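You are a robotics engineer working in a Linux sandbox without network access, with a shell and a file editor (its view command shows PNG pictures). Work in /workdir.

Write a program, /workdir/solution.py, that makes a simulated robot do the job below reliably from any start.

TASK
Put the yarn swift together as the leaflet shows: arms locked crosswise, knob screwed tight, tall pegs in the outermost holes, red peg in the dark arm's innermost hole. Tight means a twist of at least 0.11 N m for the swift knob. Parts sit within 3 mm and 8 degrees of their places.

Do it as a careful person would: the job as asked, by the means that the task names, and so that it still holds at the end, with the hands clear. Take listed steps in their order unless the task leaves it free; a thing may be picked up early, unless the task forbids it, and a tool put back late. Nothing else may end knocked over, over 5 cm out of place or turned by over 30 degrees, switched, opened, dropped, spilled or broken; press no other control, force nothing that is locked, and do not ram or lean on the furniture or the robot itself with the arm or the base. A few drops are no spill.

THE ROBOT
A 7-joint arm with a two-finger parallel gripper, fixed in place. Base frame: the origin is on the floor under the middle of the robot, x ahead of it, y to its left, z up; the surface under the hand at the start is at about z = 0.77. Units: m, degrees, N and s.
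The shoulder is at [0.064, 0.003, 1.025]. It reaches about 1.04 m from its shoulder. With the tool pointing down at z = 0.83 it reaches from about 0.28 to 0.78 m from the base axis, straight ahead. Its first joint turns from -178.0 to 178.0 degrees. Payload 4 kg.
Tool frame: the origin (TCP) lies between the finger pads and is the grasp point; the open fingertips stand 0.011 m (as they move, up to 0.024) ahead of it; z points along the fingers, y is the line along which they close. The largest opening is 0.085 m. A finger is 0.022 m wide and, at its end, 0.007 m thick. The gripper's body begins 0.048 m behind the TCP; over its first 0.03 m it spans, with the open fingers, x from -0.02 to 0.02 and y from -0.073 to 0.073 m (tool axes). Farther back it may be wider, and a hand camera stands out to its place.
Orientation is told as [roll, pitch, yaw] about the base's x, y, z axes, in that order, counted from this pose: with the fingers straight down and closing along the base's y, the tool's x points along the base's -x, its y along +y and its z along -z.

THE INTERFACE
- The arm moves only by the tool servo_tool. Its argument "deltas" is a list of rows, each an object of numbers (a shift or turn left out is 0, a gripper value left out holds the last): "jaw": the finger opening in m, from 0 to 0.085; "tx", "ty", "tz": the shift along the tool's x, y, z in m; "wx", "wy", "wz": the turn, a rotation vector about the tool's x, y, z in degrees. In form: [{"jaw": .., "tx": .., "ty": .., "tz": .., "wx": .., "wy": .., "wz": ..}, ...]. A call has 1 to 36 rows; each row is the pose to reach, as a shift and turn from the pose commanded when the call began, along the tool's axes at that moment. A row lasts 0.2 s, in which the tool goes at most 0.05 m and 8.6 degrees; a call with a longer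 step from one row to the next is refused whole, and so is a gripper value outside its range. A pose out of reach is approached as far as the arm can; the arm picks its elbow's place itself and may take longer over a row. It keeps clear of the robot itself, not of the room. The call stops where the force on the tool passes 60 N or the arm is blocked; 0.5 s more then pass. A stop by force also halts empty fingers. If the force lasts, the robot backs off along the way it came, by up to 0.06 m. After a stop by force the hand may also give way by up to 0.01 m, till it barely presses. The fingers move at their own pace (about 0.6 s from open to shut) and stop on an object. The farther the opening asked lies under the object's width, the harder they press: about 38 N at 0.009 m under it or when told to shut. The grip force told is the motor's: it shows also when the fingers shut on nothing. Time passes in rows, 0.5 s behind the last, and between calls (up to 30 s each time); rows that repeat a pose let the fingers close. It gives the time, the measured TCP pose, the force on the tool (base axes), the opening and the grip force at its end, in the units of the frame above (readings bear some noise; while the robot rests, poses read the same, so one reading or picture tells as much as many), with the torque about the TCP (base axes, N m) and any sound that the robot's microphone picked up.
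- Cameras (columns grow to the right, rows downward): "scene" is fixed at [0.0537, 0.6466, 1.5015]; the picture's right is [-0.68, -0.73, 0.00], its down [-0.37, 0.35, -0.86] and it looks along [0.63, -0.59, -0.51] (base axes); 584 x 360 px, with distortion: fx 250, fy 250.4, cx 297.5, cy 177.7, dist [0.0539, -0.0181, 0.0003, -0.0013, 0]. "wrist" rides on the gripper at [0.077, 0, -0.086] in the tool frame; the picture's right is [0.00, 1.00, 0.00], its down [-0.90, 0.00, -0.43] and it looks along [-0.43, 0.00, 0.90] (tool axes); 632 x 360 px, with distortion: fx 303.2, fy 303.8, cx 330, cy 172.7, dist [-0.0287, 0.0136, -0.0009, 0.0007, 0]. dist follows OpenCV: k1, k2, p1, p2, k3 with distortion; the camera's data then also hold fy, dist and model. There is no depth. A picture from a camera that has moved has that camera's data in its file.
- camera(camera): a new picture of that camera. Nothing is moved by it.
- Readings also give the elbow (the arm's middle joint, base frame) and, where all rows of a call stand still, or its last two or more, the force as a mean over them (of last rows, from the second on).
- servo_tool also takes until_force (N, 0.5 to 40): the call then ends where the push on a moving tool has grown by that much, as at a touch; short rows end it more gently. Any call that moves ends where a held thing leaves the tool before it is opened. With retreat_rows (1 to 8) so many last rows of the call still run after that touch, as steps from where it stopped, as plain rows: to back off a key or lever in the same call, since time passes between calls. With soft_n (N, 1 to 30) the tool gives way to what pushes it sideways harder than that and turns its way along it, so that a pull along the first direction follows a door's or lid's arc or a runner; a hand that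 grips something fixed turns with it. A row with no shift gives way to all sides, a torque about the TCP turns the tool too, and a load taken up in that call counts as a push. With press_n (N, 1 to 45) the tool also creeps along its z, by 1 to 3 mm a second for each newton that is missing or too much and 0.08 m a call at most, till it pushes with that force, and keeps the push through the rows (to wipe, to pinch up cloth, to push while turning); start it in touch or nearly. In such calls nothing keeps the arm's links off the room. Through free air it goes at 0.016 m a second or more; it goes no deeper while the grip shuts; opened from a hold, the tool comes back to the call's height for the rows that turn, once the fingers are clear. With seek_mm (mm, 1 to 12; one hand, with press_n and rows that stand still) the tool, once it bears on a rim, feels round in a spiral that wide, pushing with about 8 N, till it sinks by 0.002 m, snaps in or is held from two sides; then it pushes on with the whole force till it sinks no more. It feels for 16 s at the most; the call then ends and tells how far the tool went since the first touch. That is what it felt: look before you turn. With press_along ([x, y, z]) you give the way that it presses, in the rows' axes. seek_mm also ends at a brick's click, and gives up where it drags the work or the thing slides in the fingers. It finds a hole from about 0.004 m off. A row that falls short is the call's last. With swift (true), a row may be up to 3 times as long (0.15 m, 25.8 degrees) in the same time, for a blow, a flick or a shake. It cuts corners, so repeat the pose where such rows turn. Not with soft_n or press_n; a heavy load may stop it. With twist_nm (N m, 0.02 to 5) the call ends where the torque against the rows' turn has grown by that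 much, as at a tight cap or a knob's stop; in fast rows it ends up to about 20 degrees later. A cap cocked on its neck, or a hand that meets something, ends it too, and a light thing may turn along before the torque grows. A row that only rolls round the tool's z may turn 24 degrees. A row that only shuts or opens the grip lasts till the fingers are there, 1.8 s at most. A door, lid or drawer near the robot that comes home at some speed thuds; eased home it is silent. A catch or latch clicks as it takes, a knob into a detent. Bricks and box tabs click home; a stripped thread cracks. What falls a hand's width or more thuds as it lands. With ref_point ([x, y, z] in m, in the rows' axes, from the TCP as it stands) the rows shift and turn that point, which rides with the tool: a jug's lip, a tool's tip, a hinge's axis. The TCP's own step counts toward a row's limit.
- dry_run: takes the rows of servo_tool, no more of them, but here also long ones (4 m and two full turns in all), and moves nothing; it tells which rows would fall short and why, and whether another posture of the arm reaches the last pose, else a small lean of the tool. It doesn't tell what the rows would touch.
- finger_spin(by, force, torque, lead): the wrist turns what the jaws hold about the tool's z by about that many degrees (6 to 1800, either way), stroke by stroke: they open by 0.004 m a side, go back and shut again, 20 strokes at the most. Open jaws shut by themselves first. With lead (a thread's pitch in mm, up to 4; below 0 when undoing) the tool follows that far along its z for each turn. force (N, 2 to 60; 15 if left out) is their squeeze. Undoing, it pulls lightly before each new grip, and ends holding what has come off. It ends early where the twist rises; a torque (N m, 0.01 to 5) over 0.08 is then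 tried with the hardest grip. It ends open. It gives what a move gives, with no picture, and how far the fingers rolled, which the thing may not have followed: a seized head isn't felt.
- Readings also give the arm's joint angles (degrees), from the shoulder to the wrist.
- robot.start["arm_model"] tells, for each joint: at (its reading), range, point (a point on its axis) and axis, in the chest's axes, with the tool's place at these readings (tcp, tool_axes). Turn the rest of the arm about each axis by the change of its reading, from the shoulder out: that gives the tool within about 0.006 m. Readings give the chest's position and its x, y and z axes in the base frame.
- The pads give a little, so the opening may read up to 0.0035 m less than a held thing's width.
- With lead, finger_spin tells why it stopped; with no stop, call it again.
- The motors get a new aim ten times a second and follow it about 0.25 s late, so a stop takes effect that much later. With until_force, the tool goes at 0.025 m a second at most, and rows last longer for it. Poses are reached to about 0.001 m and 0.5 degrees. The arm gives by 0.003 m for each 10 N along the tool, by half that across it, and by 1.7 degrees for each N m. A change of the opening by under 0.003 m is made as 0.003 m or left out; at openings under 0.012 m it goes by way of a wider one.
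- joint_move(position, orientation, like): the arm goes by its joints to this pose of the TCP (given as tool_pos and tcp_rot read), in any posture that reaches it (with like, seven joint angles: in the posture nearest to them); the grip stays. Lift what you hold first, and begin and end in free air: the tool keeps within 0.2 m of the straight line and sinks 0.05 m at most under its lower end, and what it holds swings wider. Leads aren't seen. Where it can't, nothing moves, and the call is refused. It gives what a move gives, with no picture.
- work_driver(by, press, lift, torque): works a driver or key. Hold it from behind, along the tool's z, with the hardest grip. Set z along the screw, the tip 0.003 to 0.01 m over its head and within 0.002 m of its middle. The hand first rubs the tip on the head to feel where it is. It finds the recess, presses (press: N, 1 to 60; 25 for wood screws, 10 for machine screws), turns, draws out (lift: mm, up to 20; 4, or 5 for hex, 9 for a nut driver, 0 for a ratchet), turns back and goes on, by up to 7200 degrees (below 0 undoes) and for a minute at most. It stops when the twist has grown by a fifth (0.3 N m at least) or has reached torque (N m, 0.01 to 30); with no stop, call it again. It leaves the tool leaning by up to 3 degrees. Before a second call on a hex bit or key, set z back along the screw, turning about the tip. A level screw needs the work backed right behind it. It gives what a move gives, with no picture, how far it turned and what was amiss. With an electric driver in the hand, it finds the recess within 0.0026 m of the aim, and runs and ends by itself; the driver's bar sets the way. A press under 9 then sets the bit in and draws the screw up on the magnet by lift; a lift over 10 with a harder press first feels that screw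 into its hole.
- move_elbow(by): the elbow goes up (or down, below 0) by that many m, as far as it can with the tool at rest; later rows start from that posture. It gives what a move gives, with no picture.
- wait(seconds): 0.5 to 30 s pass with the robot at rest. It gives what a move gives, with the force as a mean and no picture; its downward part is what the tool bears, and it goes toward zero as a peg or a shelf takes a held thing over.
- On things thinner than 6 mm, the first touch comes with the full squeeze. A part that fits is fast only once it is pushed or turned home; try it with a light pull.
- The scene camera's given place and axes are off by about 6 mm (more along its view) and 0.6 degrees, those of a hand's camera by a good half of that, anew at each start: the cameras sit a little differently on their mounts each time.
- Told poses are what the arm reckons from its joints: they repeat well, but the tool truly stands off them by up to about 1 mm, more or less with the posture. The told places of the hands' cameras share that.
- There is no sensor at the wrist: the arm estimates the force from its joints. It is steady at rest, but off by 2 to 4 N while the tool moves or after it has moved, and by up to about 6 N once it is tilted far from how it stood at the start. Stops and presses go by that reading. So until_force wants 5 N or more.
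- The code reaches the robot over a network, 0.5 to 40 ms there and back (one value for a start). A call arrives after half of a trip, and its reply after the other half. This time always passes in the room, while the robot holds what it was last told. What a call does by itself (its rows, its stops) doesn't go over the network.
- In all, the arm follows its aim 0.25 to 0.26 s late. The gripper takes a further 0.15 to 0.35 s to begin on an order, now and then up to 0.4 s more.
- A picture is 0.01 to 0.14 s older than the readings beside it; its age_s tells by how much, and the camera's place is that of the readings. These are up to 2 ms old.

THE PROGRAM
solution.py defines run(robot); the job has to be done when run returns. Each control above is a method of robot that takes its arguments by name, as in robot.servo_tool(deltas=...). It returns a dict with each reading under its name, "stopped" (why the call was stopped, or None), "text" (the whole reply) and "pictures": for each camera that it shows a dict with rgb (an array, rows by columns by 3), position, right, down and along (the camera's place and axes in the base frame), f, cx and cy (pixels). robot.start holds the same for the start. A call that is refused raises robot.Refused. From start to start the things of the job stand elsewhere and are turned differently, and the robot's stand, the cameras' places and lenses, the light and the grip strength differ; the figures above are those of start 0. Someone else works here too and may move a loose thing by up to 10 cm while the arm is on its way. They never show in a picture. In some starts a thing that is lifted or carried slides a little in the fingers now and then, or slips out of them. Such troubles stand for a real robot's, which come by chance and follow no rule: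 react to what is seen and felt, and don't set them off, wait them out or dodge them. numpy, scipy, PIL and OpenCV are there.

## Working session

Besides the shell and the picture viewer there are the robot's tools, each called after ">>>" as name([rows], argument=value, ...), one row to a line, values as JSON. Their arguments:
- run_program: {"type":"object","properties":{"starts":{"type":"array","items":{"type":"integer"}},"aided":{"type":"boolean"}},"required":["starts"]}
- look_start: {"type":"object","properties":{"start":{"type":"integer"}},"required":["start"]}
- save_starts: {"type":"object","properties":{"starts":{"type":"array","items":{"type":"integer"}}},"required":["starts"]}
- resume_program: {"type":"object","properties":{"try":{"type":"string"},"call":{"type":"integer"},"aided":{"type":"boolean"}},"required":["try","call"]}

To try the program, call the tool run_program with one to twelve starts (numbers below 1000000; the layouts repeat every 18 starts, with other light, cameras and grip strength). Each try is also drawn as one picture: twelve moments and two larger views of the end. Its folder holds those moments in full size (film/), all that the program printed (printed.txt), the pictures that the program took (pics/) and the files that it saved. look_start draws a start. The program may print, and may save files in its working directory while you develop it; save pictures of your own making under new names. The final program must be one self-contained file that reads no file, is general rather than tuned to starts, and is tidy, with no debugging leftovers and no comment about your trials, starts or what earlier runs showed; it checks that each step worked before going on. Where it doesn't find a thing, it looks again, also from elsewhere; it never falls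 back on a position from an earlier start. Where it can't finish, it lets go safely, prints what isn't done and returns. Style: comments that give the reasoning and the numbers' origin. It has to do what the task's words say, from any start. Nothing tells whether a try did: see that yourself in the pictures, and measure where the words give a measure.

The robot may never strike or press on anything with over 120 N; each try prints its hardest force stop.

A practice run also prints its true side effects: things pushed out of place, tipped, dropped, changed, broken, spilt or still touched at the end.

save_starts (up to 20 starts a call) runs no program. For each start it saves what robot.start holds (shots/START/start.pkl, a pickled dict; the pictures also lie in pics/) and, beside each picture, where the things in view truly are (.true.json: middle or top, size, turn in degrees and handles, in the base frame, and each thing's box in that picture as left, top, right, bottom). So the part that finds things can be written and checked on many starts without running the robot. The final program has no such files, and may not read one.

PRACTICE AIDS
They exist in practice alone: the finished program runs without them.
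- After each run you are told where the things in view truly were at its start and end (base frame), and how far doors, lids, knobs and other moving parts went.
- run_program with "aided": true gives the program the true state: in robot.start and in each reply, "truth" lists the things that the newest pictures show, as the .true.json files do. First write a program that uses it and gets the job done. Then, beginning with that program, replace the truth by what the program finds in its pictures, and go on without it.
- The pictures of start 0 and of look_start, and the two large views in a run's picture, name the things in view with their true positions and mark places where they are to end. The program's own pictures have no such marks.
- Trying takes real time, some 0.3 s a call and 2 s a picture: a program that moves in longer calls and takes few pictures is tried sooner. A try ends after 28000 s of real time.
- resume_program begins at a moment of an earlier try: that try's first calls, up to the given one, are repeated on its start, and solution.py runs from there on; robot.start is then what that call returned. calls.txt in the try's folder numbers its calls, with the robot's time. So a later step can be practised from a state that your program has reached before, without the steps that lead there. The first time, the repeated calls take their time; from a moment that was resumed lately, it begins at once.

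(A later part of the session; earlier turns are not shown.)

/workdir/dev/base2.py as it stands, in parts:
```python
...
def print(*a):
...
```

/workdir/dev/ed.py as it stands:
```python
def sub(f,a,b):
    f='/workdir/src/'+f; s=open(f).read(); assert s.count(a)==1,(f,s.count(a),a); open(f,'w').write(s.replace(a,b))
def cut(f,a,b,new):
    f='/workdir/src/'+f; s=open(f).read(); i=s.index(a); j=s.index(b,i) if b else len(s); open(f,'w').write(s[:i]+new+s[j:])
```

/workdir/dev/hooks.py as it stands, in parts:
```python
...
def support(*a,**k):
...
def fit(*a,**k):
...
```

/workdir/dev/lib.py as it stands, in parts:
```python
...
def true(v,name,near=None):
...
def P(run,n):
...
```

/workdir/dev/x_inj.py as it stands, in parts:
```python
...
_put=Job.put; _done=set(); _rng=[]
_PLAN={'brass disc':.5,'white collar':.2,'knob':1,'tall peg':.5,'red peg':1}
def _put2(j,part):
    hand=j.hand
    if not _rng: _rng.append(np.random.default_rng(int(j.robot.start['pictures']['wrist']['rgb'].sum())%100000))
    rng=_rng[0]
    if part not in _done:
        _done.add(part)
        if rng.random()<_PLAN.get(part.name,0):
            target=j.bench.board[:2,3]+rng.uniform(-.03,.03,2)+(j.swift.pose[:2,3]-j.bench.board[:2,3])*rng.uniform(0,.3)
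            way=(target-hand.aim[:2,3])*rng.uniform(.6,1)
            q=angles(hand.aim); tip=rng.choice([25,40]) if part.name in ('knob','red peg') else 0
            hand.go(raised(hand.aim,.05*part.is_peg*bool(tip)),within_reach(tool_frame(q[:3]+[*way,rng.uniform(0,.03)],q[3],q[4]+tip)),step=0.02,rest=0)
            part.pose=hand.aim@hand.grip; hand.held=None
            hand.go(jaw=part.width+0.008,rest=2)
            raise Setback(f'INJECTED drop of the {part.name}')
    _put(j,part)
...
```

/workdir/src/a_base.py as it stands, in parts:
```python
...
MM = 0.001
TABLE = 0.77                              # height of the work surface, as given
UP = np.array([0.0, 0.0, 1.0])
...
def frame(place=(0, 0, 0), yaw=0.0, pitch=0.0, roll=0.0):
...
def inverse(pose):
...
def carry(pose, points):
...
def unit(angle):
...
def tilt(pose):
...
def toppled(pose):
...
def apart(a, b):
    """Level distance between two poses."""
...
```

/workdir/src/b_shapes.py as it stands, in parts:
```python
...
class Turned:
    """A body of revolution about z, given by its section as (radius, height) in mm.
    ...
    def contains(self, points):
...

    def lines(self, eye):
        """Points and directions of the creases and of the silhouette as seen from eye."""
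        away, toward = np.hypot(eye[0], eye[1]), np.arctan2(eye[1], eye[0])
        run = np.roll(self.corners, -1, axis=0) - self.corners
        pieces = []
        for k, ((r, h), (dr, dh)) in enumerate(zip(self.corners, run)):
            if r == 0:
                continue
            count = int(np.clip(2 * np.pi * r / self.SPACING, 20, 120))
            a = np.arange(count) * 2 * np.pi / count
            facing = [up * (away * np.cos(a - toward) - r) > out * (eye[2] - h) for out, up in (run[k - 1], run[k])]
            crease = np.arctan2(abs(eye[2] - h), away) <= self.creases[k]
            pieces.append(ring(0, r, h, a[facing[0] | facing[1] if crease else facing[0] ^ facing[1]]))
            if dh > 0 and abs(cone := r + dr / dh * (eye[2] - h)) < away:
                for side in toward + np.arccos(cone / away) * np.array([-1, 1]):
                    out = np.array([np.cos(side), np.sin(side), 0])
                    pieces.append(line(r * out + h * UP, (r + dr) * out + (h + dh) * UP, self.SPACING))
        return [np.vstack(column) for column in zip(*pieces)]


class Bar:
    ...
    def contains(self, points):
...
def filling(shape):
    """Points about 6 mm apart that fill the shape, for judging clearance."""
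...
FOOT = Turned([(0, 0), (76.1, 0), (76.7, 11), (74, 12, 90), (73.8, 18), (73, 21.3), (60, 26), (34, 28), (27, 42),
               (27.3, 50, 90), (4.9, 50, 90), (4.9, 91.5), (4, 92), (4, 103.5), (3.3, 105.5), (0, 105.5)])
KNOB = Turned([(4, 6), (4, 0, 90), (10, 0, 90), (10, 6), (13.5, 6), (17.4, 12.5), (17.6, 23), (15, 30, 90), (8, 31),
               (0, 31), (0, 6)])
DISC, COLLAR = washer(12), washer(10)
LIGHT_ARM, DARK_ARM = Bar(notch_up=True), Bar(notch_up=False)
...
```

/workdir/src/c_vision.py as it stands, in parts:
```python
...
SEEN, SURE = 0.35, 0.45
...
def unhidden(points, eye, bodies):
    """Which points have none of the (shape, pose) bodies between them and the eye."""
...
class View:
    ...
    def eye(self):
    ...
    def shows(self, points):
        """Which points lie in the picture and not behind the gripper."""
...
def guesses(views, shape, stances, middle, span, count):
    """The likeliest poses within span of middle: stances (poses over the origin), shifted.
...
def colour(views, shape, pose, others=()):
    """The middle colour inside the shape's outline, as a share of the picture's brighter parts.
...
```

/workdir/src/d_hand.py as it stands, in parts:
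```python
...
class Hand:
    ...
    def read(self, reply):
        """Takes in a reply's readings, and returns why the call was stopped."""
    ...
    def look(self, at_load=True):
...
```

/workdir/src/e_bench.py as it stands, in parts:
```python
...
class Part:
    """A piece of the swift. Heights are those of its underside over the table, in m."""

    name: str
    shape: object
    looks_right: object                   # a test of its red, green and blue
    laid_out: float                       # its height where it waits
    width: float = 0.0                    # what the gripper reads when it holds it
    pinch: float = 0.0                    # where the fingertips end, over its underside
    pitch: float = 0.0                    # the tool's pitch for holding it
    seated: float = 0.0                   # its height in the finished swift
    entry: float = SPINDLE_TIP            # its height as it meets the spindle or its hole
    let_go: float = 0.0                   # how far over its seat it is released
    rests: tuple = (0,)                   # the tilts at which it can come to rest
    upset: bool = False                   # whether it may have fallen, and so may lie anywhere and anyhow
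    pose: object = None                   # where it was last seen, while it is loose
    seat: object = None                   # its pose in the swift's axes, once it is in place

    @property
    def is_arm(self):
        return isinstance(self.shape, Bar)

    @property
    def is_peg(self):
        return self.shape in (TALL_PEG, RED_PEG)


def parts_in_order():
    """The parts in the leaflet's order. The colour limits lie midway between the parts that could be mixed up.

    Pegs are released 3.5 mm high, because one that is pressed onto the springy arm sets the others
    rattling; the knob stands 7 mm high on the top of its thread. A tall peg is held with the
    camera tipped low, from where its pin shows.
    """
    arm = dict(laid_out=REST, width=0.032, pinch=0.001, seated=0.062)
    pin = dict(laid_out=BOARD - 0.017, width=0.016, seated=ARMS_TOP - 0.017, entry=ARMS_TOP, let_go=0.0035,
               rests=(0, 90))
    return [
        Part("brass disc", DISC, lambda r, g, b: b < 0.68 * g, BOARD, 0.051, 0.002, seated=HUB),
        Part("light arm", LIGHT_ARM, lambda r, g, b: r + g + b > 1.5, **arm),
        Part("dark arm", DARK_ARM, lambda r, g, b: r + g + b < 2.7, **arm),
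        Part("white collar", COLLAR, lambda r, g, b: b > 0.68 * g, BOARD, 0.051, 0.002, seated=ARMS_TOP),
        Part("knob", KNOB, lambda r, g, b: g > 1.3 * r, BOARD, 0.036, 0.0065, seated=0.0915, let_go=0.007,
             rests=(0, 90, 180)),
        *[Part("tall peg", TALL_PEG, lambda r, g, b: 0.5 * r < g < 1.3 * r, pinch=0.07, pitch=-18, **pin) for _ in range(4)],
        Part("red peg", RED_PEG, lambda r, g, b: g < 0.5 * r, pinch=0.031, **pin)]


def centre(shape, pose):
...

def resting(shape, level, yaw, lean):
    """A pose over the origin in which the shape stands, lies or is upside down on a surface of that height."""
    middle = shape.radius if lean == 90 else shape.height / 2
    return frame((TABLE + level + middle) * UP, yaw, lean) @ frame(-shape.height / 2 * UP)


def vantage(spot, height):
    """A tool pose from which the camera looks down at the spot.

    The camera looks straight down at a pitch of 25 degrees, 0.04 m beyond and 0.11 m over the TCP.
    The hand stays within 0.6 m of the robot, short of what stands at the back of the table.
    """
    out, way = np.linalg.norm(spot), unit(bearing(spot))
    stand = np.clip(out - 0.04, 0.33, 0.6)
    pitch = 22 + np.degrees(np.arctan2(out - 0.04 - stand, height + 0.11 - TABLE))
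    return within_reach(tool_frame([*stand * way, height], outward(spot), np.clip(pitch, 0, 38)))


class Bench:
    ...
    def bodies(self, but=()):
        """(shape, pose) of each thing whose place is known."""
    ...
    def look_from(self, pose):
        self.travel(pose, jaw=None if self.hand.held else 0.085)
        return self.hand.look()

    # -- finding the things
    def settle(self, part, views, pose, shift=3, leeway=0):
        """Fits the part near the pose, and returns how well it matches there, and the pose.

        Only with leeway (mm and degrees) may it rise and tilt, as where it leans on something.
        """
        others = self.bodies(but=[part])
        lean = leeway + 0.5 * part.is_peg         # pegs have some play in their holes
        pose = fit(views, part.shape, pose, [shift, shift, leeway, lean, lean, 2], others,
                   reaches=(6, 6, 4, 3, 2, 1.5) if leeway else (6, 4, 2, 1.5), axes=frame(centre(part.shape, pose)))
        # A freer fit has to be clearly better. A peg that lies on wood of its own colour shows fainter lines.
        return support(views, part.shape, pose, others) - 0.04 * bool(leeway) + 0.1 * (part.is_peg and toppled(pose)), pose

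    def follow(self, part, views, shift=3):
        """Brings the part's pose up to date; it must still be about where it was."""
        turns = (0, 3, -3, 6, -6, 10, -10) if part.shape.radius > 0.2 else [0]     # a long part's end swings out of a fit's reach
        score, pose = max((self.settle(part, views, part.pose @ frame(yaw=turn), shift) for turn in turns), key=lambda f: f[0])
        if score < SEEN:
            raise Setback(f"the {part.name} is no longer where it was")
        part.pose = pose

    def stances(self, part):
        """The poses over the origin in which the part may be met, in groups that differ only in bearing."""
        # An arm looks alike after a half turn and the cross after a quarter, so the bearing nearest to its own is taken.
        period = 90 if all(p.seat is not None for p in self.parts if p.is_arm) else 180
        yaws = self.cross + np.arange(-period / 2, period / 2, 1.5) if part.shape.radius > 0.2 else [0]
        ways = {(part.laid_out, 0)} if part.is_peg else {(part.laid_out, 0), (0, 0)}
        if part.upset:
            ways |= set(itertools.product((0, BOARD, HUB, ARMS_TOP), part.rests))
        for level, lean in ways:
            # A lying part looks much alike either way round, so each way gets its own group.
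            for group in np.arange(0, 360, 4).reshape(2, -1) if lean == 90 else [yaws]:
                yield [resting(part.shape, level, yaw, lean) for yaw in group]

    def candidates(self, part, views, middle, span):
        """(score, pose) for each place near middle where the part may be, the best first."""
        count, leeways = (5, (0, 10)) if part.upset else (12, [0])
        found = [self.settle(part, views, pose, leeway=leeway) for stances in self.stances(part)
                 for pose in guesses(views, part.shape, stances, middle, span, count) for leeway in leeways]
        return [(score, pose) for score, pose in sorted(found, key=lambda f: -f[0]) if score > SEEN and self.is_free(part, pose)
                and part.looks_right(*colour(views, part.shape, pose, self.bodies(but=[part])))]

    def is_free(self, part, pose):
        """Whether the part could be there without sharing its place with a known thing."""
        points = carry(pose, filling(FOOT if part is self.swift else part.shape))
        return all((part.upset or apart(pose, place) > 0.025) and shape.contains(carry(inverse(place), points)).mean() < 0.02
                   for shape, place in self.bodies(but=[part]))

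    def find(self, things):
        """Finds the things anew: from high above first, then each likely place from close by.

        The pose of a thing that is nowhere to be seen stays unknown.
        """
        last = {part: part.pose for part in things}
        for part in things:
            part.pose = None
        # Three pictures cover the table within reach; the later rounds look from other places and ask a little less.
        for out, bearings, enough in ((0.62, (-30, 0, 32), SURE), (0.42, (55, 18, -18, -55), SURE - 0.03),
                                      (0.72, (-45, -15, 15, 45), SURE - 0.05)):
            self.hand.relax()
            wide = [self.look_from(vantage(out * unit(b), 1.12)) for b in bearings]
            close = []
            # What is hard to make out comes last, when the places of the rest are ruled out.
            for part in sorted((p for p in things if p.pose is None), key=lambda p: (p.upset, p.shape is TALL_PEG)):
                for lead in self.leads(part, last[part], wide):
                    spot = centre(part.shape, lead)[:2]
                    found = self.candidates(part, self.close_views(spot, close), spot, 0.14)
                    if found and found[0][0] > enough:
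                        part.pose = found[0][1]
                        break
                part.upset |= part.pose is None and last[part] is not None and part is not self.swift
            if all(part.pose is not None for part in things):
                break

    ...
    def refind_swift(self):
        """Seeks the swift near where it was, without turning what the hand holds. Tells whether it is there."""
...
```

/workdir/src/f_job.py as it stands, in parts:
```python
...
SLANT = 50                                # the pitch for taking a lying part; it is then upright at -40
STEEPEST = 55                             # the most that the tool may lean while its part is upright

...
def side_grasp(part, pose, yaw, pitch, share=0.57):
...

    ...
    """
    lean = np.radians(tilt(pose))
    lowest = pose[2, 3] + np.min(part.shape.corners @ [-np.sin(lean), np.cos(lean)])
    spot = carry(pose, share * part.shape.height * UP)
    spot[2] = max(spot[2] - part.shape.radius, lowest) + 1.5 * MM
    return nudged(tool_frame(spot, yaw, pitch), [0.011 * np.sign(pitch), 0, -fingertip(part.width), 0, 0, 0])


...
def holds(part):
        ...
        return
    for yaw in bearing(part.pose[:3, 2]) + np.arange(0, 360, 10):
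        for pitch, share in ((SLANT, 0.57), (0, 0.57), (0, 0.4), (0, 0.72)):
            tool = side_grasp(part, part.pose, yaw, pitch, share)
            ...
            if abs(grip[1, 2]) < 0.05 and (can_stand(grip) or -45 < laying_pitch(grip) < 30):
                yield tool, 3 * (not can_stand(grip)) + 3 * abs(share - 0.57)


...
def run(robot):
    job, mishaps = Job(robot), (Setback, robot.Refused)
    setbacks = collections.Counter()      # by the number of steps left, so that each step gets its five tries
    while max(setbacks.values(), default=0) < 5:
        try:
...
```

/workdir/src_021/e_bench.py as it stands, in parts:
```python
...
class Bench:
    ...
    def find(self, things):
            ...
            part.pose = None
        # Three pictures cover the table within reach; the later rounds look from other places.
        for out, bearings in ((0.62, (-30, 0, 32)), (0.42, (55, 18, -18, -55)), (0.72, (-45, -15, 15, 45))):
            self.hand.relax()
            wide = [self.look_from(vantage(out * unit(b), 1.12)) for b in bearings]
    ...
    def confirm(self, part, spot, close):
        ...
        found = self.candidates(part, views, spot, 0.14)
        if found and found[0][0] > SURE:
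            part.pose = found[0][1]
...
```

View /workdir/dev/v.png

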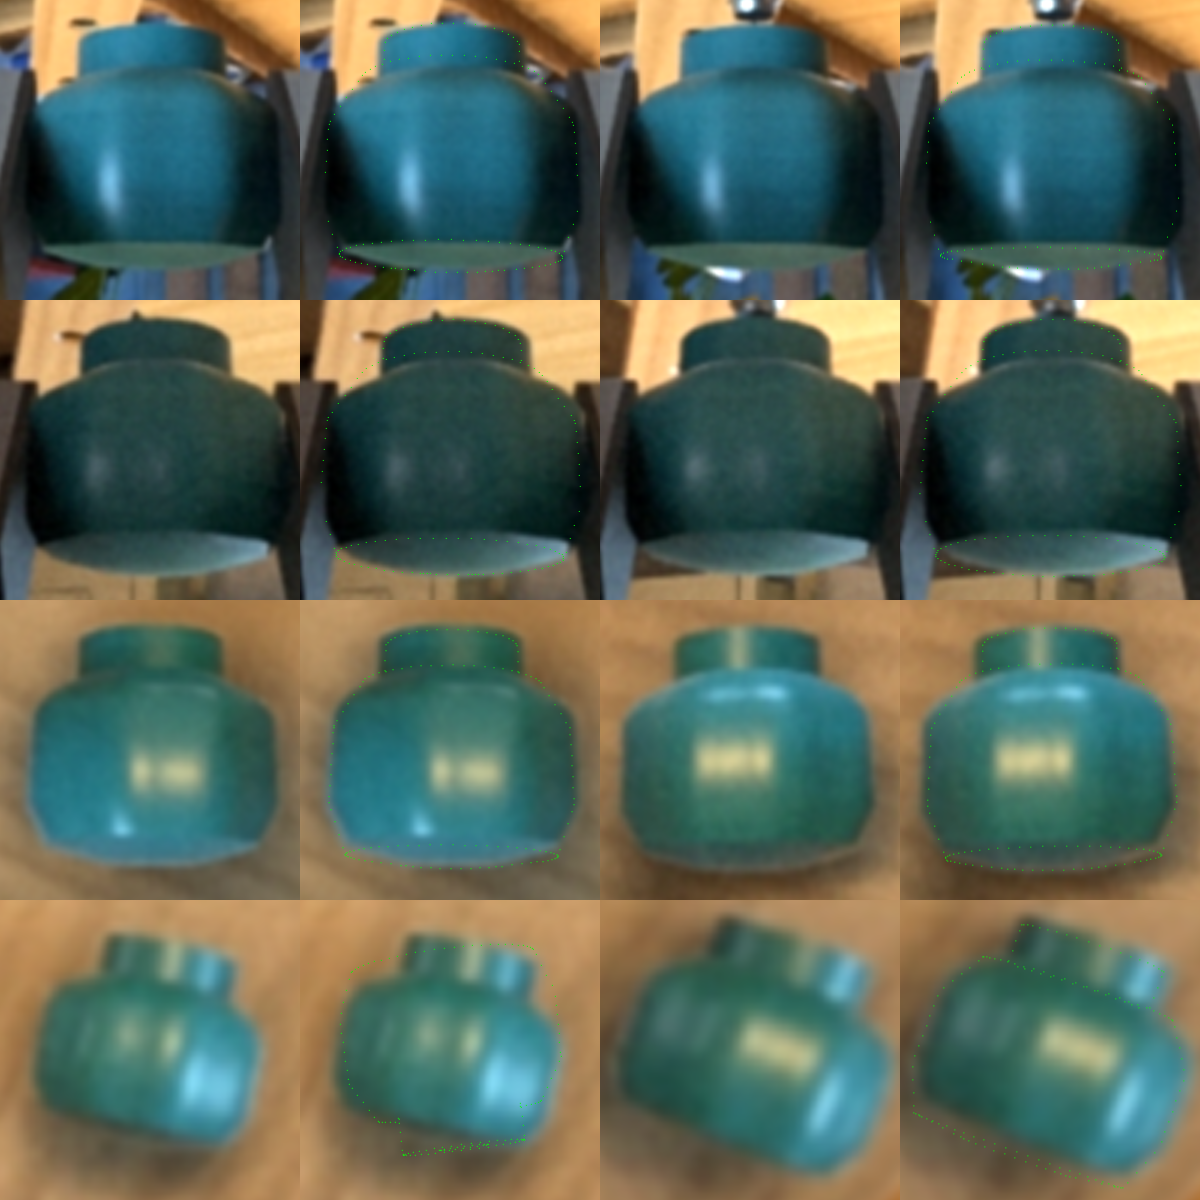

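```bash
cd /workdir/dev; cat > e11.py <<'EOF'
from lib import *
sets={'side':[('023_start23',96),('023_start23',97),('023_start24',93),('023_start24',94),('023_start23',94),('023_start23',95),('023_start24',91),('023_start24',92),('023_start24',87),('023_start24',88),('023_start24',70),('023_start24',71),('023_start24',72),('022_start27',25),('022_start27',26),('022_start28',31),('022_start28',32)],
'lean':[('023_start23',90),('023_start23',91),('023_start23',87),('023_start23',88)],
'top':[('022_start23',26),('022_start24',29),('023_start24',95),('023_start24',59),('023_start24',60),('023_start23',48),('023_start23',49)],
'down':[('022_start25',31),('022_start25',32),('022_start30',28)]}
D=[]
for k,l in sets.items():
    for run,n in l:
        v=P(run,n); t=true(v,'swift knob')
        if 10<t['tilt']<170: p=max((frame(t['centre'],y,t['tilt'])@frame(-.0155*UP) for y in range(0,360,3)),key=lambda q:support([v],KNOB,fit([v],KNOB,q,[.7,.7,.5,0,0,0],axes=frame(t['centre']),reaches=(3,2))))
        else: p=frame(t['centre'],0,t['tilt']*(t['tilt']>90))@frame(-.0155*UP)
        D.append((k,v,p,t))
def mk(x): return Turned([(4,6),(4,0,90),(x[0],0,90),(x[0],x[1]),(x[2],x[1]),(x[3],x[4]),(x[5],x[6]),(x[7],x[8],90),(x[9],31),(0,31),(0,6)])
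def ev(x):
    S=mk(x); R=collections.defaultdict(list)
    for k,v,p,t in D: R[k].append(support([v],S,fit([v],S,p,[.5,.5,.3,.5,.5,1],axes=frame(t['centre']),reaches=(3,2,1.5))))
    return {k:round(float(np.mean(l)),3) for k,l in R.items()}
sc=lambda r:2*r['side']+r['lean']*.5+r['top']+r['down']*.5
x=np.array([10,6,13.5,17.4,12.5,17.6,23,15,30,8.]); r=ev(x); print(x,r)
x=np.array([10,6.5,12,17.4,11.5,17.6,22,15.8,29.7,8.]); r=ev(x); print(x,r,flush=True)
for step in (1,.5,.5,.25):
    for i in range(10):
        for s in (step,-step):
            y=x.copy(); y[i]+=s*(3 if i==9 else 1)
            if y[2]<y[0] or y[8]>30.8 or y[9]>y[7]: continue
            q=ev(y)
            if sc(q)>sc(r)+.003: x,r=y,q; break
    print(x,r,flush=True)
EOF
python e11.py
```

```text
[10.   6.  13.5 17.4 12.5 17.6 23.  15.  30.   8. ] {'side': 0.52, 'lean': 0.786, 'top': 0.725, 'down': 0.812}
[10.   6.5 12.  17.4 11.5 17.6 22.  15.8 29.7  8. ] {'side': 0.576, 'lean': 0.67, 'top': 0.615, 'down': 0.817}
[11.   6.5 12.  17.4 11.5 18.6 22.  14.8 29.7  8. ] {'side': 0.621, 'lean': 0.776, 'top': 0.721, 'down': 0.831}
[10.5  6.5 11.5 17.4 11.  18.1 22.  14.8 29.7  8. ] {'side': 0.63, 'lean': 0.786, 'top': 0.717, 'down': 0.84}
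[10.5  6.5 11.5 17.4 11.5 18.1 22.  14.8 29.7  8. ] {'side': 0.627, 'lean': 0.785, 'top': 0.727, 'down': 0.84}
[10.5   6.5  11.25 17.4  11.5  18.1  22.   14.8  29.7   8.  ] {'side': 0.629, 'lean': 0.785, 'top': 0.727, 'down': 0.84}
```

```bash
cd /workdir/dev && python - <<'EOF'
from ed import *
cut('b_shapes.py',"KNOB = Turned(","DISC, COLLAR =","""KNOB = Turned([(4, 6), (4, 0, 90), (10.5, 0, 90), (10.5, 6.5), (11.3, 6.5), (17.4, 11.5), (18, 22), (14.8, 29.7, 90),
               (8, 31), (0, 31), (0, 6)])
""")
sub('b_shapes.py','''    def lines(self, eye):
        """Points and directions of the creases''','''    def depth(self, lean):
        """How far the lowest point lies under the origin at that tilt."""
        return np.max(self.corners @ unit(lean - 90))

    def lines(self, eye):
        """Points and directions of the creases''')
cut('e_bench.py',"def resting(","def vantage",'''def resting(shape, level, yaw, lean):
    """A pose with the shape's middle over the origin, in which it rests at that tilt on a surface of that height."""
    middle = centre(shape, frame(yaw=yaw, pitch=lean))
    return frame([*-middle[:2], TABLE + level + (shape.depth(lean) if lean else 0)], yaw, lean)


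''')
sub('e_bench.py',"rests=(0, 90, 180)","rests=(0, 54, 90, 180)")
sub('e_bench.py',"if lean == 90 else [yaws]","if lean % 180 else [yaws]")
sub('e_bench.py',"0.5 * r < g < 1.3 * r, pinch=0.07, pitch=-18, **pin) for _ in range(4)]","0.5 * r < g < 1.3 * r and r + g + b > 1.5, pinch=0.07, pitch=-18, **pin)\n          for _ in range(4)]")
sub('e_bench.py',"""    pose: object = None                   # where it was last seen, while it is loose
""","""    doubts: tuple = ()                    # poses at which a closer look did not show it
    pose: object = None                   # where it was last seen, while it is loose
""")
sub('e_bench.py',"""        if score < SEEN:
            raise""","""        if score < SEEN:
            part.doubts += (part.pose,)
            raise""")
cut('e_bench.py',"        count, leeways =","    def find(self",'''        count, leeways = (5, (0, 10)) if part.upset else (12, [0])
        found = []
        for stances in self.stances(part):
            for guess, leeway in itertools.product(guesses(views, part.shape, stances, middle, span, count), leeways):
                score, pose = self.settle(part, views, guess, leeway=leeway)
                # A pose that has misled before, with its axis within 17 degrees and 15 mm, gives way to others.
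                score -= 0.05 * sum(np.all(np.abs(pose - doubt)[:3, 2:] < [0.3, 0.015]) for doubt in part.doubts)
                if score > SEEN and self.is_plausible(part, views, pose):
                    found.append((score, pose))
        return sorted(found, key=lambda f: -f[0])

    def is_plausible(self, part, views, pose):
        """Whether a match has the part's colour, is in good view, and shares its place with no known thing."""
        others, points = self.bodies(but=[part]), carry(pose, filling(FOOT if part is self.swift else part.shape))
        if any(shape.contains(carry(inverse(place), points)).mean() > 0.02 for shape, place in others):
            return False
        if part.upset:
            # Among so many ways to lie, some scrap of an outline always fits.
            if max((view.shows(points) & unhidden(points, view.eye[:3, 3], others)).mean() for view in views) < 0.6:
                return False
        elif any(apart(pose, place) < 0.025 for _, place in others):
            return False
        return part.looks_right(*colour(views, part.shape, pose, others))

''')
sub('e_bench.py',"""        # Three pictures cover the table within reach; the later rounds look from other places and ask a little less.
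        for out, bearings, enough in ((0.62, (-30, 0, 32), SURE), (0.42, (55, 18, -18, -55), SURE - 0.03),
                                      (0.72, (-45, -15, 15, 45), SURE - 0.05)):
""","""        # Three pictures cover the table within reach; the later rounds look from other places.
        for out, bearings in ((0.62, (-30, 0, 32)), (0.42, (55, 18, -18, -55)), (0.72, (-45, -15, 15, 45))):
""")
sub('e_bench.py',"found[0][0] > enough:","found[0][0] > SURE:")
sub('e_bench.py',"+ 0.1 * (part.is_peg and toppled(pose))","+ 0.14 * (part.is_peg and toppled(pose))")
sub('f_job.py',"""    lean = np.radians(tilt(pose))
    lowest = pose[2, 3] + np.min(part.shape.corners @ [-np.sin(lean), np.cos(lean)])
    spot = carry(pose, share * part.shape.height * UP)
    spot[2] = max(spot[2] - part.shape.radius, lowest) + 1.5 * MM
""","""    spot = carry(pose, share * part.shape.height * UP)
    spot[2] = max(spot[2] - part.shape.radius, pose[2, 3] - part.shape.depth(tilt(pose))) + 1.5 * MM
""")
sub('f_job.py',"STEEPEST = 55 ","STEEPEST = 48 ")
sub('f_job.py',"((SLANT, 0.57), (0, 0.57),","((SLANT, 0.57), (25, 0.57), (0, 0.57),")
sub('f_job.py',"3 * abs(share - 0.57)","3 * abs(share - 0.57) + pitch / 100")
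sub('f_job.py',"""        self.hand.look()
        grip, places""","""        self.bench.refind_swift()         # the cross turns at a touch
        grip, places""")
sub('f_job.py',"so that each step gets its five tries","so that each step gets its six tries"); sub('f_job.py',"default=0) < 5","default=0) < 6")
EOF
python - <<'EOF'
f='/workdir/dev/x_inj.py'; s=open(f).read()
s=s.replace("'tall peg':.5","'tall peg':.3").replace("rng.uniform(0,.3)","rng.uniform(0,.25)"); open(f,'w').write(s)
EOF
sed -i "s/b.is_free/b.is_plausible/" e2.py; (OMP_NUM_THREADS=1 python e2.py 0 knob > /tmp/o0 2>&1 & OMP_NUM_THREADS=1 python e2.py 1 knob > /tmp/o1 2>&1; wait); cat /tmp/o0 /tmp/o1 | sort -k2,3; cd ..; dev/build.sh dev dev/x_inj.py
```

```text
27 knob 25 z 0.813 tilt 90 | 0.62 [-0.7  0.3  1. ] 90 | wrong 0.59 [-1.  2.  1.] 54 flip 0.50 23s
23 knob 26 z 0.811 tilt 0 | 0.79 [-0.2 -0.2  0.5] 0 | wrong 0.60 [ 1. -2. -1.] 39 flip 0.60 24s
26 knob 27 z 0.814 tilt 162 | 0.76 [-0.7 -0.1  0.4] 164 | wrong 0.70 [-0. -0. -2.] 0 flip 0.70 22s
30 knob 27 z 0.785 tilt 180 | 0.84 [-0.4  0.6  0.5] 180 | wrong 0.79 [-1.  1. -4.] 18 flip 0.79 22s
24 knob 28 z 0.811 tilt 0 | 0.82 [ 0.3 -0.5  0.5] 0 | wrong 0.63 [-2.  0.  2.] 41 flip 0.57 23s
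25 knob 31 z 0.811 tilt 180 | 0.88 [-0.4  0.5  0.5] 180 | wrong 0.75 [-1.  1. -3.] 18 flip 0.75 23s
28 knob 31 z 0.813 tilt 90 | 0.75 [-0.9 -0.7  1. ] 90 | wrong 0.56 [-1.  1. -1.] 0 flip 0.56 24s
1392 solution.py
```

>>> run_program(starts=[23,25,26,27], aided=true)

```text
start 23: the program ran to its end; ended at 1327 s after 492 calls; force stops 0; side effects: none; picture: runs/024_start23/film.png
truly, at the start (base frame, m): swift foot middle [0.644, 0.081, 0.823], turned -144.0 degrees; brass bearing disc middle [0.625, 0.45, 0.802], turned -84.0 degrees; light swift arm middle [0.743, -0.328, 0.799], turned 14.0 degrees; dark swift arm middle [0.727, -0.264, 0.799], turned 14.0 degrees; white collar middle [0.635, 0.363, 0.801], turned -84.0 degrees; tall swift peg middle [0.48, 0.465, 0.842], turned -84.0 degrees; tall swift peg middle [0.485, 0.415, 0.842], turned -84.0 degrees; tall swift peg middle [0.491, 0.365, 0.842], turned -84.0 degrees; tall swift peg middle [0.497, 0.316, 0.842], turned -84.0 degrees; short red peg middle [0.549, 0.457, 0.812], turned -84.0 degrees; swift knob middle [0.558, 0.378, 0.811], turned -84.0 degrees; peg board middle [0.576, 0.4, 0.783], turned -84.0 degrees
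truly, at the end (base frame, m): swift foot middle [0.644, 0.081, 0.823], turned -144.0 degrees; brass bearing disc middle [0.644, 0.081, 0.826], turned -44.0 degrees; light swift arm middle [0.644, 0.082, 0.841], turned 50.0 degrees; dark swift arm middle [0.644, 0.082, 0.841], turned -40.0 degrees; white collar middle [0.644, 0.081, 0.855], turned -73.0 degrees; tall swift peg middle [0.779, 0.243, 0.895], turned -175.0 degrees; tall swift peg middle [0.509, -0.079, 0.895], turned -15.0 degrees; tall swift peg middle [0.482, 0.216, 0.895], turned 105.0 degrees; tall swift peg middle [0.806, -0.052, 0.895], turned 127.0 degrees; short red peg middle [0.575, 0.139, 0.865], turned -55.0 degrees; swift knob middle [0.644, 0.081, 0.877], turned -104.0 degrees
Setback: the light arm slipped out of the fingers.
Setback: the dark arm slipped out of the fingers.
Setback: INJECTED drop of the knob.
Setback: INJECTED drop of the tall peg.
Setback: INJECTED drop of the tall peg.
Setback: INJECTED drop of the red peg.
The swift is put together.

start 25: the program ran to its end; ended at 1095 s after 420 calls; force stops 0; side effects: none; picture: runs/024_start25/film.png
truly, at the start (base frame, m): swift foot middle [0.506, 0.003, 0.823], turned -23.0 degrees; brass bearing disc middle [0.529, 0.378, 0.802], turned -81.0 degrees; light swift arm middle [0.579, -0.393, 0.799], turned 7.0 degrees; dark swift arm middle [0.571, -0.328, 0.799], turned 7.0 degrees; white collar middle [0.543, 0.291, 0.801], turned -81.0 degrees; tall swift peg middle [0.383, 0.387, 0.842], turned -81.0 degrees; tall swift peg middle [0.391, 0.338, 0.842], turned -81.0 degrees; tall swift peg middle [0.398, 0.288, 0.842], turned -81.0 degrees; tall swift peg middle [0.406, 0.239,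 0.842], turned -81.0 degrees; short red peg middle [0.453, 0.382, 0.812], turned -81.0 degrees; swift knob middle [0.465, 0.303, 0.811], turned -81.0 degrees; arm rest board middle [0.575, -0.36, 0.78], turned -83.0 degrees
truly, at the end (base frame, m): swift foot middle [0.506, 0.004, 0.823], turned -23.0 degrees; brass bearing disc middle [0.506, 0.003, 0.826], turned -51.0 degrees; light swift arm middle [0.506, 0.003, 0.841], turned 47.0 degrees; dark swift arm middle [0.506, 0.003, 0.841], turned -42.0 degrees; white collar middle [0.505, 0.003, 0.855], turned -109.0 degrees; tall swift peg middle [0.35, 0.144, 0.895], turned -100.0 degrees; tall swift peg middle [0.648, 0.158, 0.895], turned -58.0 degrees; tall swift peg middle [0.363, -0.152, 0.895], turned -25.0 degrees; tall swift peg middle [0.661, -0.138, 0.895], turned 33.0 degrees; short red peg middle [0.439, 0.064, 0.865], turned -57.0 degrees; swift knob middle [0.506, 0.004, 0.877], turned -110.0 degrees; peg board middle [0.481, 0.326, 0.783], turned -81.0 degrees
Setback: the light arm slipped out of the fingers.
Setback: INJECTED drop of the knob.
Setback: INJECTED drop of the tall peg.
Setback: INJECTED drop of the red peg.
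The swift is put together.

start 26: the program ran to its end; ended at 1811 s after 636 calls; force stops 0; side effects: none; picture: runs/024_start26/film.png
truly, at the start (base frame, m): swift foot middle [0.494, -0.032, 0.823], turned -128.0 degrees; brass bearing disc middle [0.522, 0.37, 0.802], turned -83.0 degrees; light swift arm middle [0.591, -0.385, 0.799], turned 6.0 degrees; dark swift arm middle [0.584, -0.319, 0.799], turned 6.0 degrees; white collar middle [0.533, 0.283, 0.801], turned -83.0 degrees; tall swift peg middle [0.377, 0.384, 0.842], turned -83.0 degrees; tall swift peg middle [0.383, 0.334, 0.842], turned -83.0 degrees; tall swift peg middle [0.389, 0.284, 0.842], turned -83.0 degrees; tall swift peg middle [0.395, 0.235, 0.842], turned -83.0 degrees; short red peg middle [0.446, 0.377, 0.812], turned -83.0 degrees; swift knob middle [0.456, 0.298, 0.811], turned -83.0 degrees
truly, at the end (base frame, m): swift foot middle [0.494, -0.032, 0.823], turned -129.0 degrees; brass bearing disc middle [0.493, -0.032, 0.826], turned -54.0 degrees; light swift arm middle [0.493, -0.031, 0.841], turned 45.0 degrees; dark swift arm middle [0.493, -0.032, 0.841], turned -44.0 degrees; white collar middle [0.494, -0.032, 0.855], turned -107.0 degrees; tall swift peg middle [0.642, 0.117, 0.895], turned -170.0 degrees; tall swift peg middle [0.643, -0.178, 0.895], turned -77.0 degrees; tall swift peg middle [0.343, 0.116, 0.895], turned 171.0 degrees; tall swift peg middle [0.345, -0.18, 0.895], turned -166.0 degrees; short red peg middle [0.429, 0.031, 0.865], turned -86.0 degrees; swift knob middle [0.494, -0.032, 0.877], turned 33.0 degrees; peg board middle [0.473, 0.32, 0.783], turned -83.0 degrees
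Setback: INJECTED drop of the knob.
Setback: the knob did not go down to its seat.
Setback: INJECTED drop of the tall peg.
Setback: INJECTED drop of the tall peg.
Setback: INJECTED drop of the tall peg.
Setback: INJECTED drop of the tall peg.
Setback: the tall peg is no longer where it was.
Setback: INJECTED drop of the red peg.
The swift is put together.

start 27: the program ran to its end; ended at 1050 s after 391 calls; force stops 0; side effects: none; picture: runs/024_start27/film.png
truly, at the start (base frame, m): swift foot middle [0.44, 0.033, 0.823], turned -51.0 degrees; brass bearing disc middle [0.485, 0.429, 0.802], turned -90.0 degrees; light swift arm middle [0.61, -0.317, 0.799], turned 4.0 degrees; dark swift arm middle [0.606, -0.251, 0.799], turned 4.0 degrees; white collar middle [0.485, 0.341, 0.801], turned -90.0 degrees; tall swift peg middle [0.342, 0.46, 0.842], turned -90.0 degrees; tall swift peg middle [0.342, 0.41, 0.842], turned -90.0 degrees; tall swift peg middle [0.342, 0.36, 0.842], turned -90.0 degrees; tall swift peg middle [0.342, 0.31, 0.842], turned -90.0 degrees; short red peg middle [0.41, 0.445, 0.812], turned -90.0 degrees; swift knob middle [0.41, 0.365, 0.811], turned -90.0 degrees; yarn swift leaflet middle [0.803, 0.058, 0.903], turned -80.0 degrees; arm rest board middle [0.608, -0.284, 0.78], turned -86.0 degrees
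truly, at the end (base frame, m): swift foot middle [0.439, 0.033, 0.823], turned -54.0 degrees; brass bearing disc middle [0.439, 0.033, 0.826], turned -123.0 degrees; light swift arm middle [0.44, 0.033, 0.841], turned 44.0 degrees; dark swift arm middle [0.44, 0.032, 0.841], turned -45.0 degrees; white collar middle [0.439, 0.032, 0.855], turned -122.0 degrees; tall swift peg middle [0.292, 0.182, 0.895], turned -103.0 degrees; tall swift peg middle [0.59, 0.18, 0.895], turned -6.0 degrees; tall swift peg middle [0.289, -0.115, 0.895], turned -37.0 degrees; tall swift peg middle [0.587, -0.117, 0.895], turned -29.0 degrees; short red peg middle [0.376, 0.096, 0.865], turned -60.0 degrees; swift knob middle [0.439, 0.033, 0.877], turned 32.0 degrees; arm rest board middle [0.608, -0.284, 0.78], turned -86.0 degrees
Setback: INJECTED drop of the knob.
Setback: the knob is no longer where it was.
Setback: INJECTED drop of the red peg.
The swift is put together.
```

```bash
cd /workdir; for s in 23 25 26 27; do echo == $s; grep "SETBACK\|PICK.*tilt [1-9]\|SET DOWN\|END\|stopped in\|heard" runs/024_start$s/log.txt | grep -v finger_spin | cut -c1-125; done; grep -B22 -A22 "did not go down" runs/024_start26/log.txt | cut -c1-170 | grep -v "cand\|at \[.* 1.0, "
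```

```text
== 23
[ 178.6 c80 p32] CALL servo_tool stopped in row 4: the held thing left the tool; the commanded pose is now the measured one [
[ 178.6 c80 p32] SETBACK the light arm slipped out of the fingers
[ 316.2 c146 p59] CALL servo_tool stopped in row 4: the held thing left the tool; the commanded pose is now the measured one 
[ 316.2 c146 p59] SETBACK the dark arm slipped out of the fingers
[ 479.0 c223 p90] SETBACK INJECTED drop of the knob
[ 538.7 c250 p102] PICK knob [0.6, 0.395, 0.814] tilt 90 heading 149
[ 587.2 c261 p106] SET DOWN [0.628, 0.392, 0.814] tilt 90 heading -89
[ 609.3 c267 p107] PICK knob [0.628, 0.392, 0.814] tilt 90 heading -89
[ 881.8 c315 p120] SETBACK INJECTED drop of the tall peg
[1006.7 c362 p137] SETBACK INJECTED drop of the tall peg
[1071.8 c389 p149] PICK tall peg [0.589, 0.356, 0.804] tilt 90 heading 167
[1126.2 c405 p155] PICK tall peg [0.6, 0.409, 0.804] tilt 90 heading -64
[1172.1 c431 p163] SETBACK INJECTED drop of the red peg
[1233.8 c452 p172] PICK red peg [0.565, 0.37, 0.804] tilt 90 heading -140
[1262.4 c462 p176] SET DOWN [0.608, 0.4, 0.804] tilt 90 heading 180
[1286.2 c468 p177] PICK red peg [0.608, 0.4, 0.804] tilt 90 heading 180
[1327.4 c492 p187] END cpu 405.928135461
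== 25
[ 195.1 c89 p35] CALL servo_tool stopped in row 4: the held thing left the tool; the commanded pose is now the measured one [
[ 195.1 c89 p35] SETBACK the light arm slipped out of the fingers
[ 391.0 c185 p72] SETBACK INJECTED drop of the knob
[ 801.8 c303 p114] SETBACK INJECTED drop of the tall peg
[ 930.4 c356 p134] SETBACK INJECTED drop of the red peg
[ 995.1 c379 p143] PICK red peg [0.487, 0.312, 0.804] tilt 90 heading -138
[1026.7 c389 p147] SET DOWN [0.486, 0.329, 0.804] tilt 90 heading -90
[1051.4 c395 p148] PICK red peg [0.486, 0.329, 0.804] tilt 90 heading -90
[1095.4 c420 p159] END cpu 301.49281886
== 26
[ 270.1 c128 p49] SETBACK INJECTED drop of the knob
[ 342.6 c162 p64] PICK knob [0.412, 0.153, 0.788] tilt 90 heading 127
[ 390.9 c174 p68] SET DOWN [0.526, 0.311, 0.814] tilt 90 heading -89
[ 413.7 c180 p69] PICK knob [0.526, 0.311, 0.814] tilt 90 heading -89
[ 440.8 c196 p75] CALL servo_tool stopped in row 5: the force on the tool changed by as much as was asked; the commanded pose
[ 440.8 c196 p75] SETBACK the knob did not go down to its seat
[ 442.7 c197 p75] SET DOWN [0.526, 0.309, 0.814] tilt 90 heading -89
[ 526.5 c236 p91] PICK knob [0.527, 0.306, 0.814] tilt 90 heading -89
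[ 784.6 c267 p98] SETBACK INJECTED drop of the tall peg
[ 887.2 c305 p112] SETBACK INJECTED drop of the tall peg
[1023.6 c349 p129] SETBACK INJECTED drop of the tall peg
[1185.3 c409 p152] SETBACK INJECTED drop of the tall peg
[1294.2 c444 p167] PICK tall peg [0.45, 0.257, 0.812] tilt 87 heading -88
[1329.5 c446 p168] SETBACK the tall peg is no longer where it was
[1430.9 c480 p183] PICK tall peg [0.452, 0.258, 0.817] tilt 103 heading -94
[1478.8 c490 p187] SET DOWN [0.461, 0.35, 0.804] tilt 90 heading -75
[1501.2 c496 p188] PICK tall peg [0.461, 0.35, 0.804] tilt 90 heading -75
[1528.3 c512 p194] PICK tall peg [0.445, 0.332, 0.804] tilt 90 heading -180
[1550.4 c524 p198] SET DOWN [0.46, 0.35, 0.804] tilt 90 heading -75
[1574.2 c530 p199] PICK tall peg [0.46, 0.35, 0.804] tilt 90 heading -75
[1599.6 c546 p205] PICK tall peg [0.483, 0.339, 0.804] tilt 90 heading -44
[1645.8 c572 p213] SETBACK INJECTED drop of the red peg
[1709.7 c594 p222] PICK red peg [0.505, 0.378, 0.804] tilt 90 heading -140
[1742.1 c605 p226] SET DOWN [0.477, 0.322, 0.804] tilt 90 heading -90
[1766.9 c611 p227] PICK red peg [0.477, 0.322, 0.804] tilt 90 heading -90
[1810.9 c636 p238] END cpu 695.991690503
== 27
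[ 276.7 c136 p52] SETBACK INJECTED drop of the knob
[ 349.6 c170 p67] PICK knob [0.412, 0.305, 0.827] tilt 180 heading -0
[ 398.2 c182 p71] SET DOWN [0.475, 0.37, 0.814] tilt 90 heading -75
[ 420.0 c188 p72] PICK knob [0.475, 0.37, 0.814] tilt 90 heading -75
[ 424.0 c190 p73] SETBACK the knob is no longer where it was
[ 499.8 c225 p88] PICK knob [0.478, 0.365, 0.814] tilt 90 heading -75
[ 872.6 c322 p119] SETBACK INJECTED drop of the red peg
[ 939.5 c345 p128] PICK red peg [0.456, 0.446, 0.804] tilt 90 heading -125
[ 973.0 c357 p132] SET DOWN [0.462, 0.385, 0.804] tilt 90 heading 180
[ 998.9 c363 p133] PICK red peg [0.462, 0.385, 0.804] tilt 90 heading 180
[1050.0 c391 p145] END cpu 271.206131587
[ 388.4 c172 p67]   grip knob 0.67 err [ 0.4 -0.7  1.4] tilt 91.7/90 w 0.0343 in tool [18.2  0.   5.3]
[ 390.9 c173 p67]   at [0.48, -0.091, 1.09, 126.963, 0.0, 0.0] [-6, 16, 9, 80, -2, 84, -38]
[ 390.9 c174 p68]   grip knob 0.66 err [-0.2 -1.3  1.7] tilt 91.8/90 w 0.0343 in tool [18.5 -0.1  5. ]
[ 390.9 c174 p68] SET DOWN [0.526, 0.311, 0.814] tilt 90 heading -89
[ 407.7 c176 p68]   at [0.526, 0.293, 0.859, 270.0, -1.627, 0.0] [21, 45, -21, 78, 18, 61, 44]
[ 407.7 c177 p69]   grip knob 0.72 err [0.3 0.9 1.4] tilt 90.6/88 w 0.0343 in tool [18.7  0.1  4.7]
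[ 413.7 c180 p69] PICK knob [0.526, 0.311, 0.814] tilt 90 heading -89
[ 416.5 c182 p70]   follow knob 0.68 err [ 0.9 -0.1  1. ] tilt 90.0/90 moved 1.7 -0.1
[ 419.7 c184 p71]   follow knob 0.72 err [ 0.4 -0.3  1. ] tilt 90.0/90 moved 0.6 0.2
[ 422.6 c186 p71] PUT knob
[ 428.1 c189 p72]   grip knob 0.61 err [-0.3 -0.1 -0.2] tilt 1.0/1 w 0.0348 in tool [12.9 -0.2 26.4]
[ 428.1 c189 p72]   follow foot 0.66 err [-1.  -0.2 -0.2] tilt 0.0/0 moved 0.6 0.3
[ 431.3 c191 p73]   grip knob 0.62 err [1.5 0.2 0.8] tilt 9.6/1 w 0.0348 in tool [15.7  0.  23.2]
[ 431.3 c191 p73]   follow foot 0.65 err [-0.4 -0.3 -0.2] tilt 0.0/0 moved 0.6 0.8
[ 434.4 c193 p74]   grip knob 0.54 err [ 2.2 -0.2 -0.6] tilt 0.8/9 w 0.0348 in tool [16.1  0.1 23.1]
[ 434.4 c193 p74]   follow foot 0.60 err [-0.4 -0.6 -0.2] tilt 0.0/0 moved 0.3 0.1
[ 437.2 c195 p75]   grip knob 0.52 err [ 1.7 -0.1  0. ] tilt 0.2/9 w 0.0348 in tool [15.9  0.1 23.3]
[ 437.2 c195 p75]   follow foot 0.60 err [-0.3 -0.6 -0.2] tilt 0.0/0 moved 0.1 -0.0
[ 440.8 c196 p75] CALL servo_tool stopped in row 5: the force on the tool changed by as much as was asked; the commanded pose now lies on the row's line, as far along as 
[ 440.8 c196 p75] SETBACK the knob did not go down to its seat
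[ 442.7 c197 p75] SET DOWN [0.526, 0.309, 0.814] tilt 90 heading -89
[ 448.3 c199 p75]   at [0.526, 0.282, 0.861, 270.7, 40.718, 0.084] [-17, 51, -45, 99, -12, 32, 88]
[ 448.3 c200 p76]   grip knob 0.63 err [ 0.6 -0.6  2.2] tilt 89.8/80 w 0.0348 in tool [16.   0.3 22.7]
[ 457.2 c204 p76] CALL move_elbow None [0.5267, 0.2821, 0.8758] [0.9, -1.8, -0.4] 0.0544 ['out of reach, approached as far as the arm can: row 1']
[ 464.8 c206 p76]   at [0.502, -0.29, 1.12, 150.0, 22.0, 0.0] [-8, 15, 36, 82, -14, 65, 15]
[ 468.4 c208 p77]   at [0.58, 0.0, 1.12, 180.0, 22.0, 0.0] [18, 13, 23, 83, -8, 63, 6]
[ 472.0 c210 p78]   at [0.492, 0.307, 1.12, 212.0, 22.0, 0.0] [44, 14, 10, 81, -1, 63, -2]
```

```bash
cd /workdir && grep -B12 -A2 "no longer" runs/024_start26/log.txt runs/024_start27/log.txt -h | cut -c1-230
```

```text
[1243.7 c432 p161]   cand tall peg 3 0.14 0.80 [0.484, 0.34, 0.804] t90 | 0.76 [0.445, 0.332, 0.804] t90 | 0.76 [0.484, 0.34, 0.804] t90 err [ 0.1 -0.2  0.1] tilt 90.0/90
[1266.1 c433 p161]   at [0.519, 0.232, 1.0, 204.114, 22.0, 0.0] [10, 18, -23, 100, 14, 42, -15]
[1268.0 c435 p162]   at [0.51, 0.315, 1.0, 211.71, 24.387, 0.0] [18, 22, -24, 96, 18, 41, -18]
[1270.0 c437 p163]   at [0.44, 0.276, 1.0, 212.12, 22.0, 0.0] [15, 12, -26, 107, 13, 40, -16]
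[1270.0 c438 p164]   cand tall peg 3 0.14 0.59 [0.445, 0.331, 0.81] t92 | 0.46 [0.452, 0.279, 0.819] t103 | 0.46 [0.481, 0.337, 0.828] t90 err [ 0.6 -1.1  4.3] tilt 91.7/90
[1289.9 c439 p164]   at [0.429, 0.133, 1.0, 197.188, 22.0, 0.0] [1, 1, -20, 119, 3, 38, -5]
[1292.1 c441 p165]   at [0.442, 0.221, 1.0, 206.593, 22.0, 0.0] [10, 8, -24, 112, 9, 38, -13]
[1294.2 c443 p166]   at [0.355, 0.183, 1.0, 207.233, 22.0, 0.0] [8, -6, -24, 125, -1, 38, -4]
[1294.2 c444 p167]   cand tall peg 3 0.14 0.42 [0.437, 0.125, 0.778] t90 | 0.41 [0.452, 0.259, 0.814] t95 | 0.41 [0.562, 0.235, 0.875] t105 err [ -2.9 -14.8 -20.9] tilt 90.0/112
[1294.2 c444 p167]   cand tall peg 3 0.14 0.46 [0.45, 0.257, 0.812] t87 | 0.46 [0.481, 0.337, 0.828] t90 | 0.44 [0.451, 0.283, 0.813] t98 err [ 6.  -7.8 15.7] tilt 87.3/112
[1294.2 c444 p167] PICK tall peg [0.45, 0.257, 0.812] tilt 87 heading -88
[1329.5 c445 p167]   at [0.453, 0.174, 0.908, 271.779, 50.0, -0.0] [-12, 34, -5, 113, -56, 60, 142]
[1329.5 c446 p168] SETBACK the tall peg is no longer where it was
[1329.5 c446 p168]   follow tall peg 0.03 err [ 6.  -7.8 15.7] tilt 87.3/112 moved 0.0 0.0
[1339.4 c450 p168]   at [0.502, -0.29, 1.12, 150.0, 22.0, 0.0] [-18, 14, 22, 82, -9, 64, 11]
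--
[ 384.0 c173 p68]   follow knob 0.80 err [-0.1  0.   0.5] tilt 180.0/180 moved 0.9 -0.0
[ 387.2 c175 p69]   follow knob 0.65 err [-0.2 -0.4  0.5] tilt 180.0/180 moved 0.4 -0.0
[ 395.8 c179 p69]   at [0.388, 0.003, 1.09, 340.033, 0.0, 0.0] [-10, 3, -10, 96, 1, 82, 159]
[ 395.8 c180 p70]   grip knob 0.69 err [-0.9 -0.4  1.7] tilt 130.6/130 w 0.0353 in tool [12.5 -0.3  3.5]
[ 398.2 c181 p70]   at [0.419, 0.089, 1.09, 340.033, 0.0, 0.0] [0, 8, -16, 90, 2, 82, 144]
[ 398.2 c182 p71]   grip knob 0.71 err [-1.6  1.   2.6] tilt 130.6/129 w 0.0353 in tool [13.4 -0.2  2.5]
[ 398.2 c182 p71]   cand foot 2 0.14 0.80 [0.44, 0.033, 0.77] t0 err [ 0.4 -0.4 -0.2] tilt 0.0/0
[ 398.2 c182 p71] SET DOWN [0.475, 0.37, 0.814] tilt 90 heading -75
[ 414.1 c184 p71]   at [0.478, 0.361, 0.865, 285.0, -40.877, 0.0] [56, 63, -2, 49, 31, 97, 44]
[ 414.1 c185 p72]   grip knob 0.66 err [-1.8  4.2  1.6] tilt 89.7/89 w 0.0353 in tool [13.9 -0.2  1.9]
[ 420.0 c188 p72] PICK knob [0.475, 0.37, 0.814] tilt 90 heading -75
[ 424.0 c189 p72]   at [0.483, 0.342, 0.876, 285.005, 50.0, 0.0] [-15, 57, -49, 94, -17, 40, 102]
[ 424.0 c190 p73] SETBACK the knob is no longer where it was
[ 424.0 c190 p73]   follow knob 0.16 err [-2.8  4.6  1. ] tilt 90.0/90 moved 0.0 0.0
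[ 430.0 c193 p73] CALL move_elbow None [0.4822, 0.3421, 0.9901] [0.3, -1.4, 1.2] 0.072 ['out of reach, approached as far as the arm can: row 1']
```

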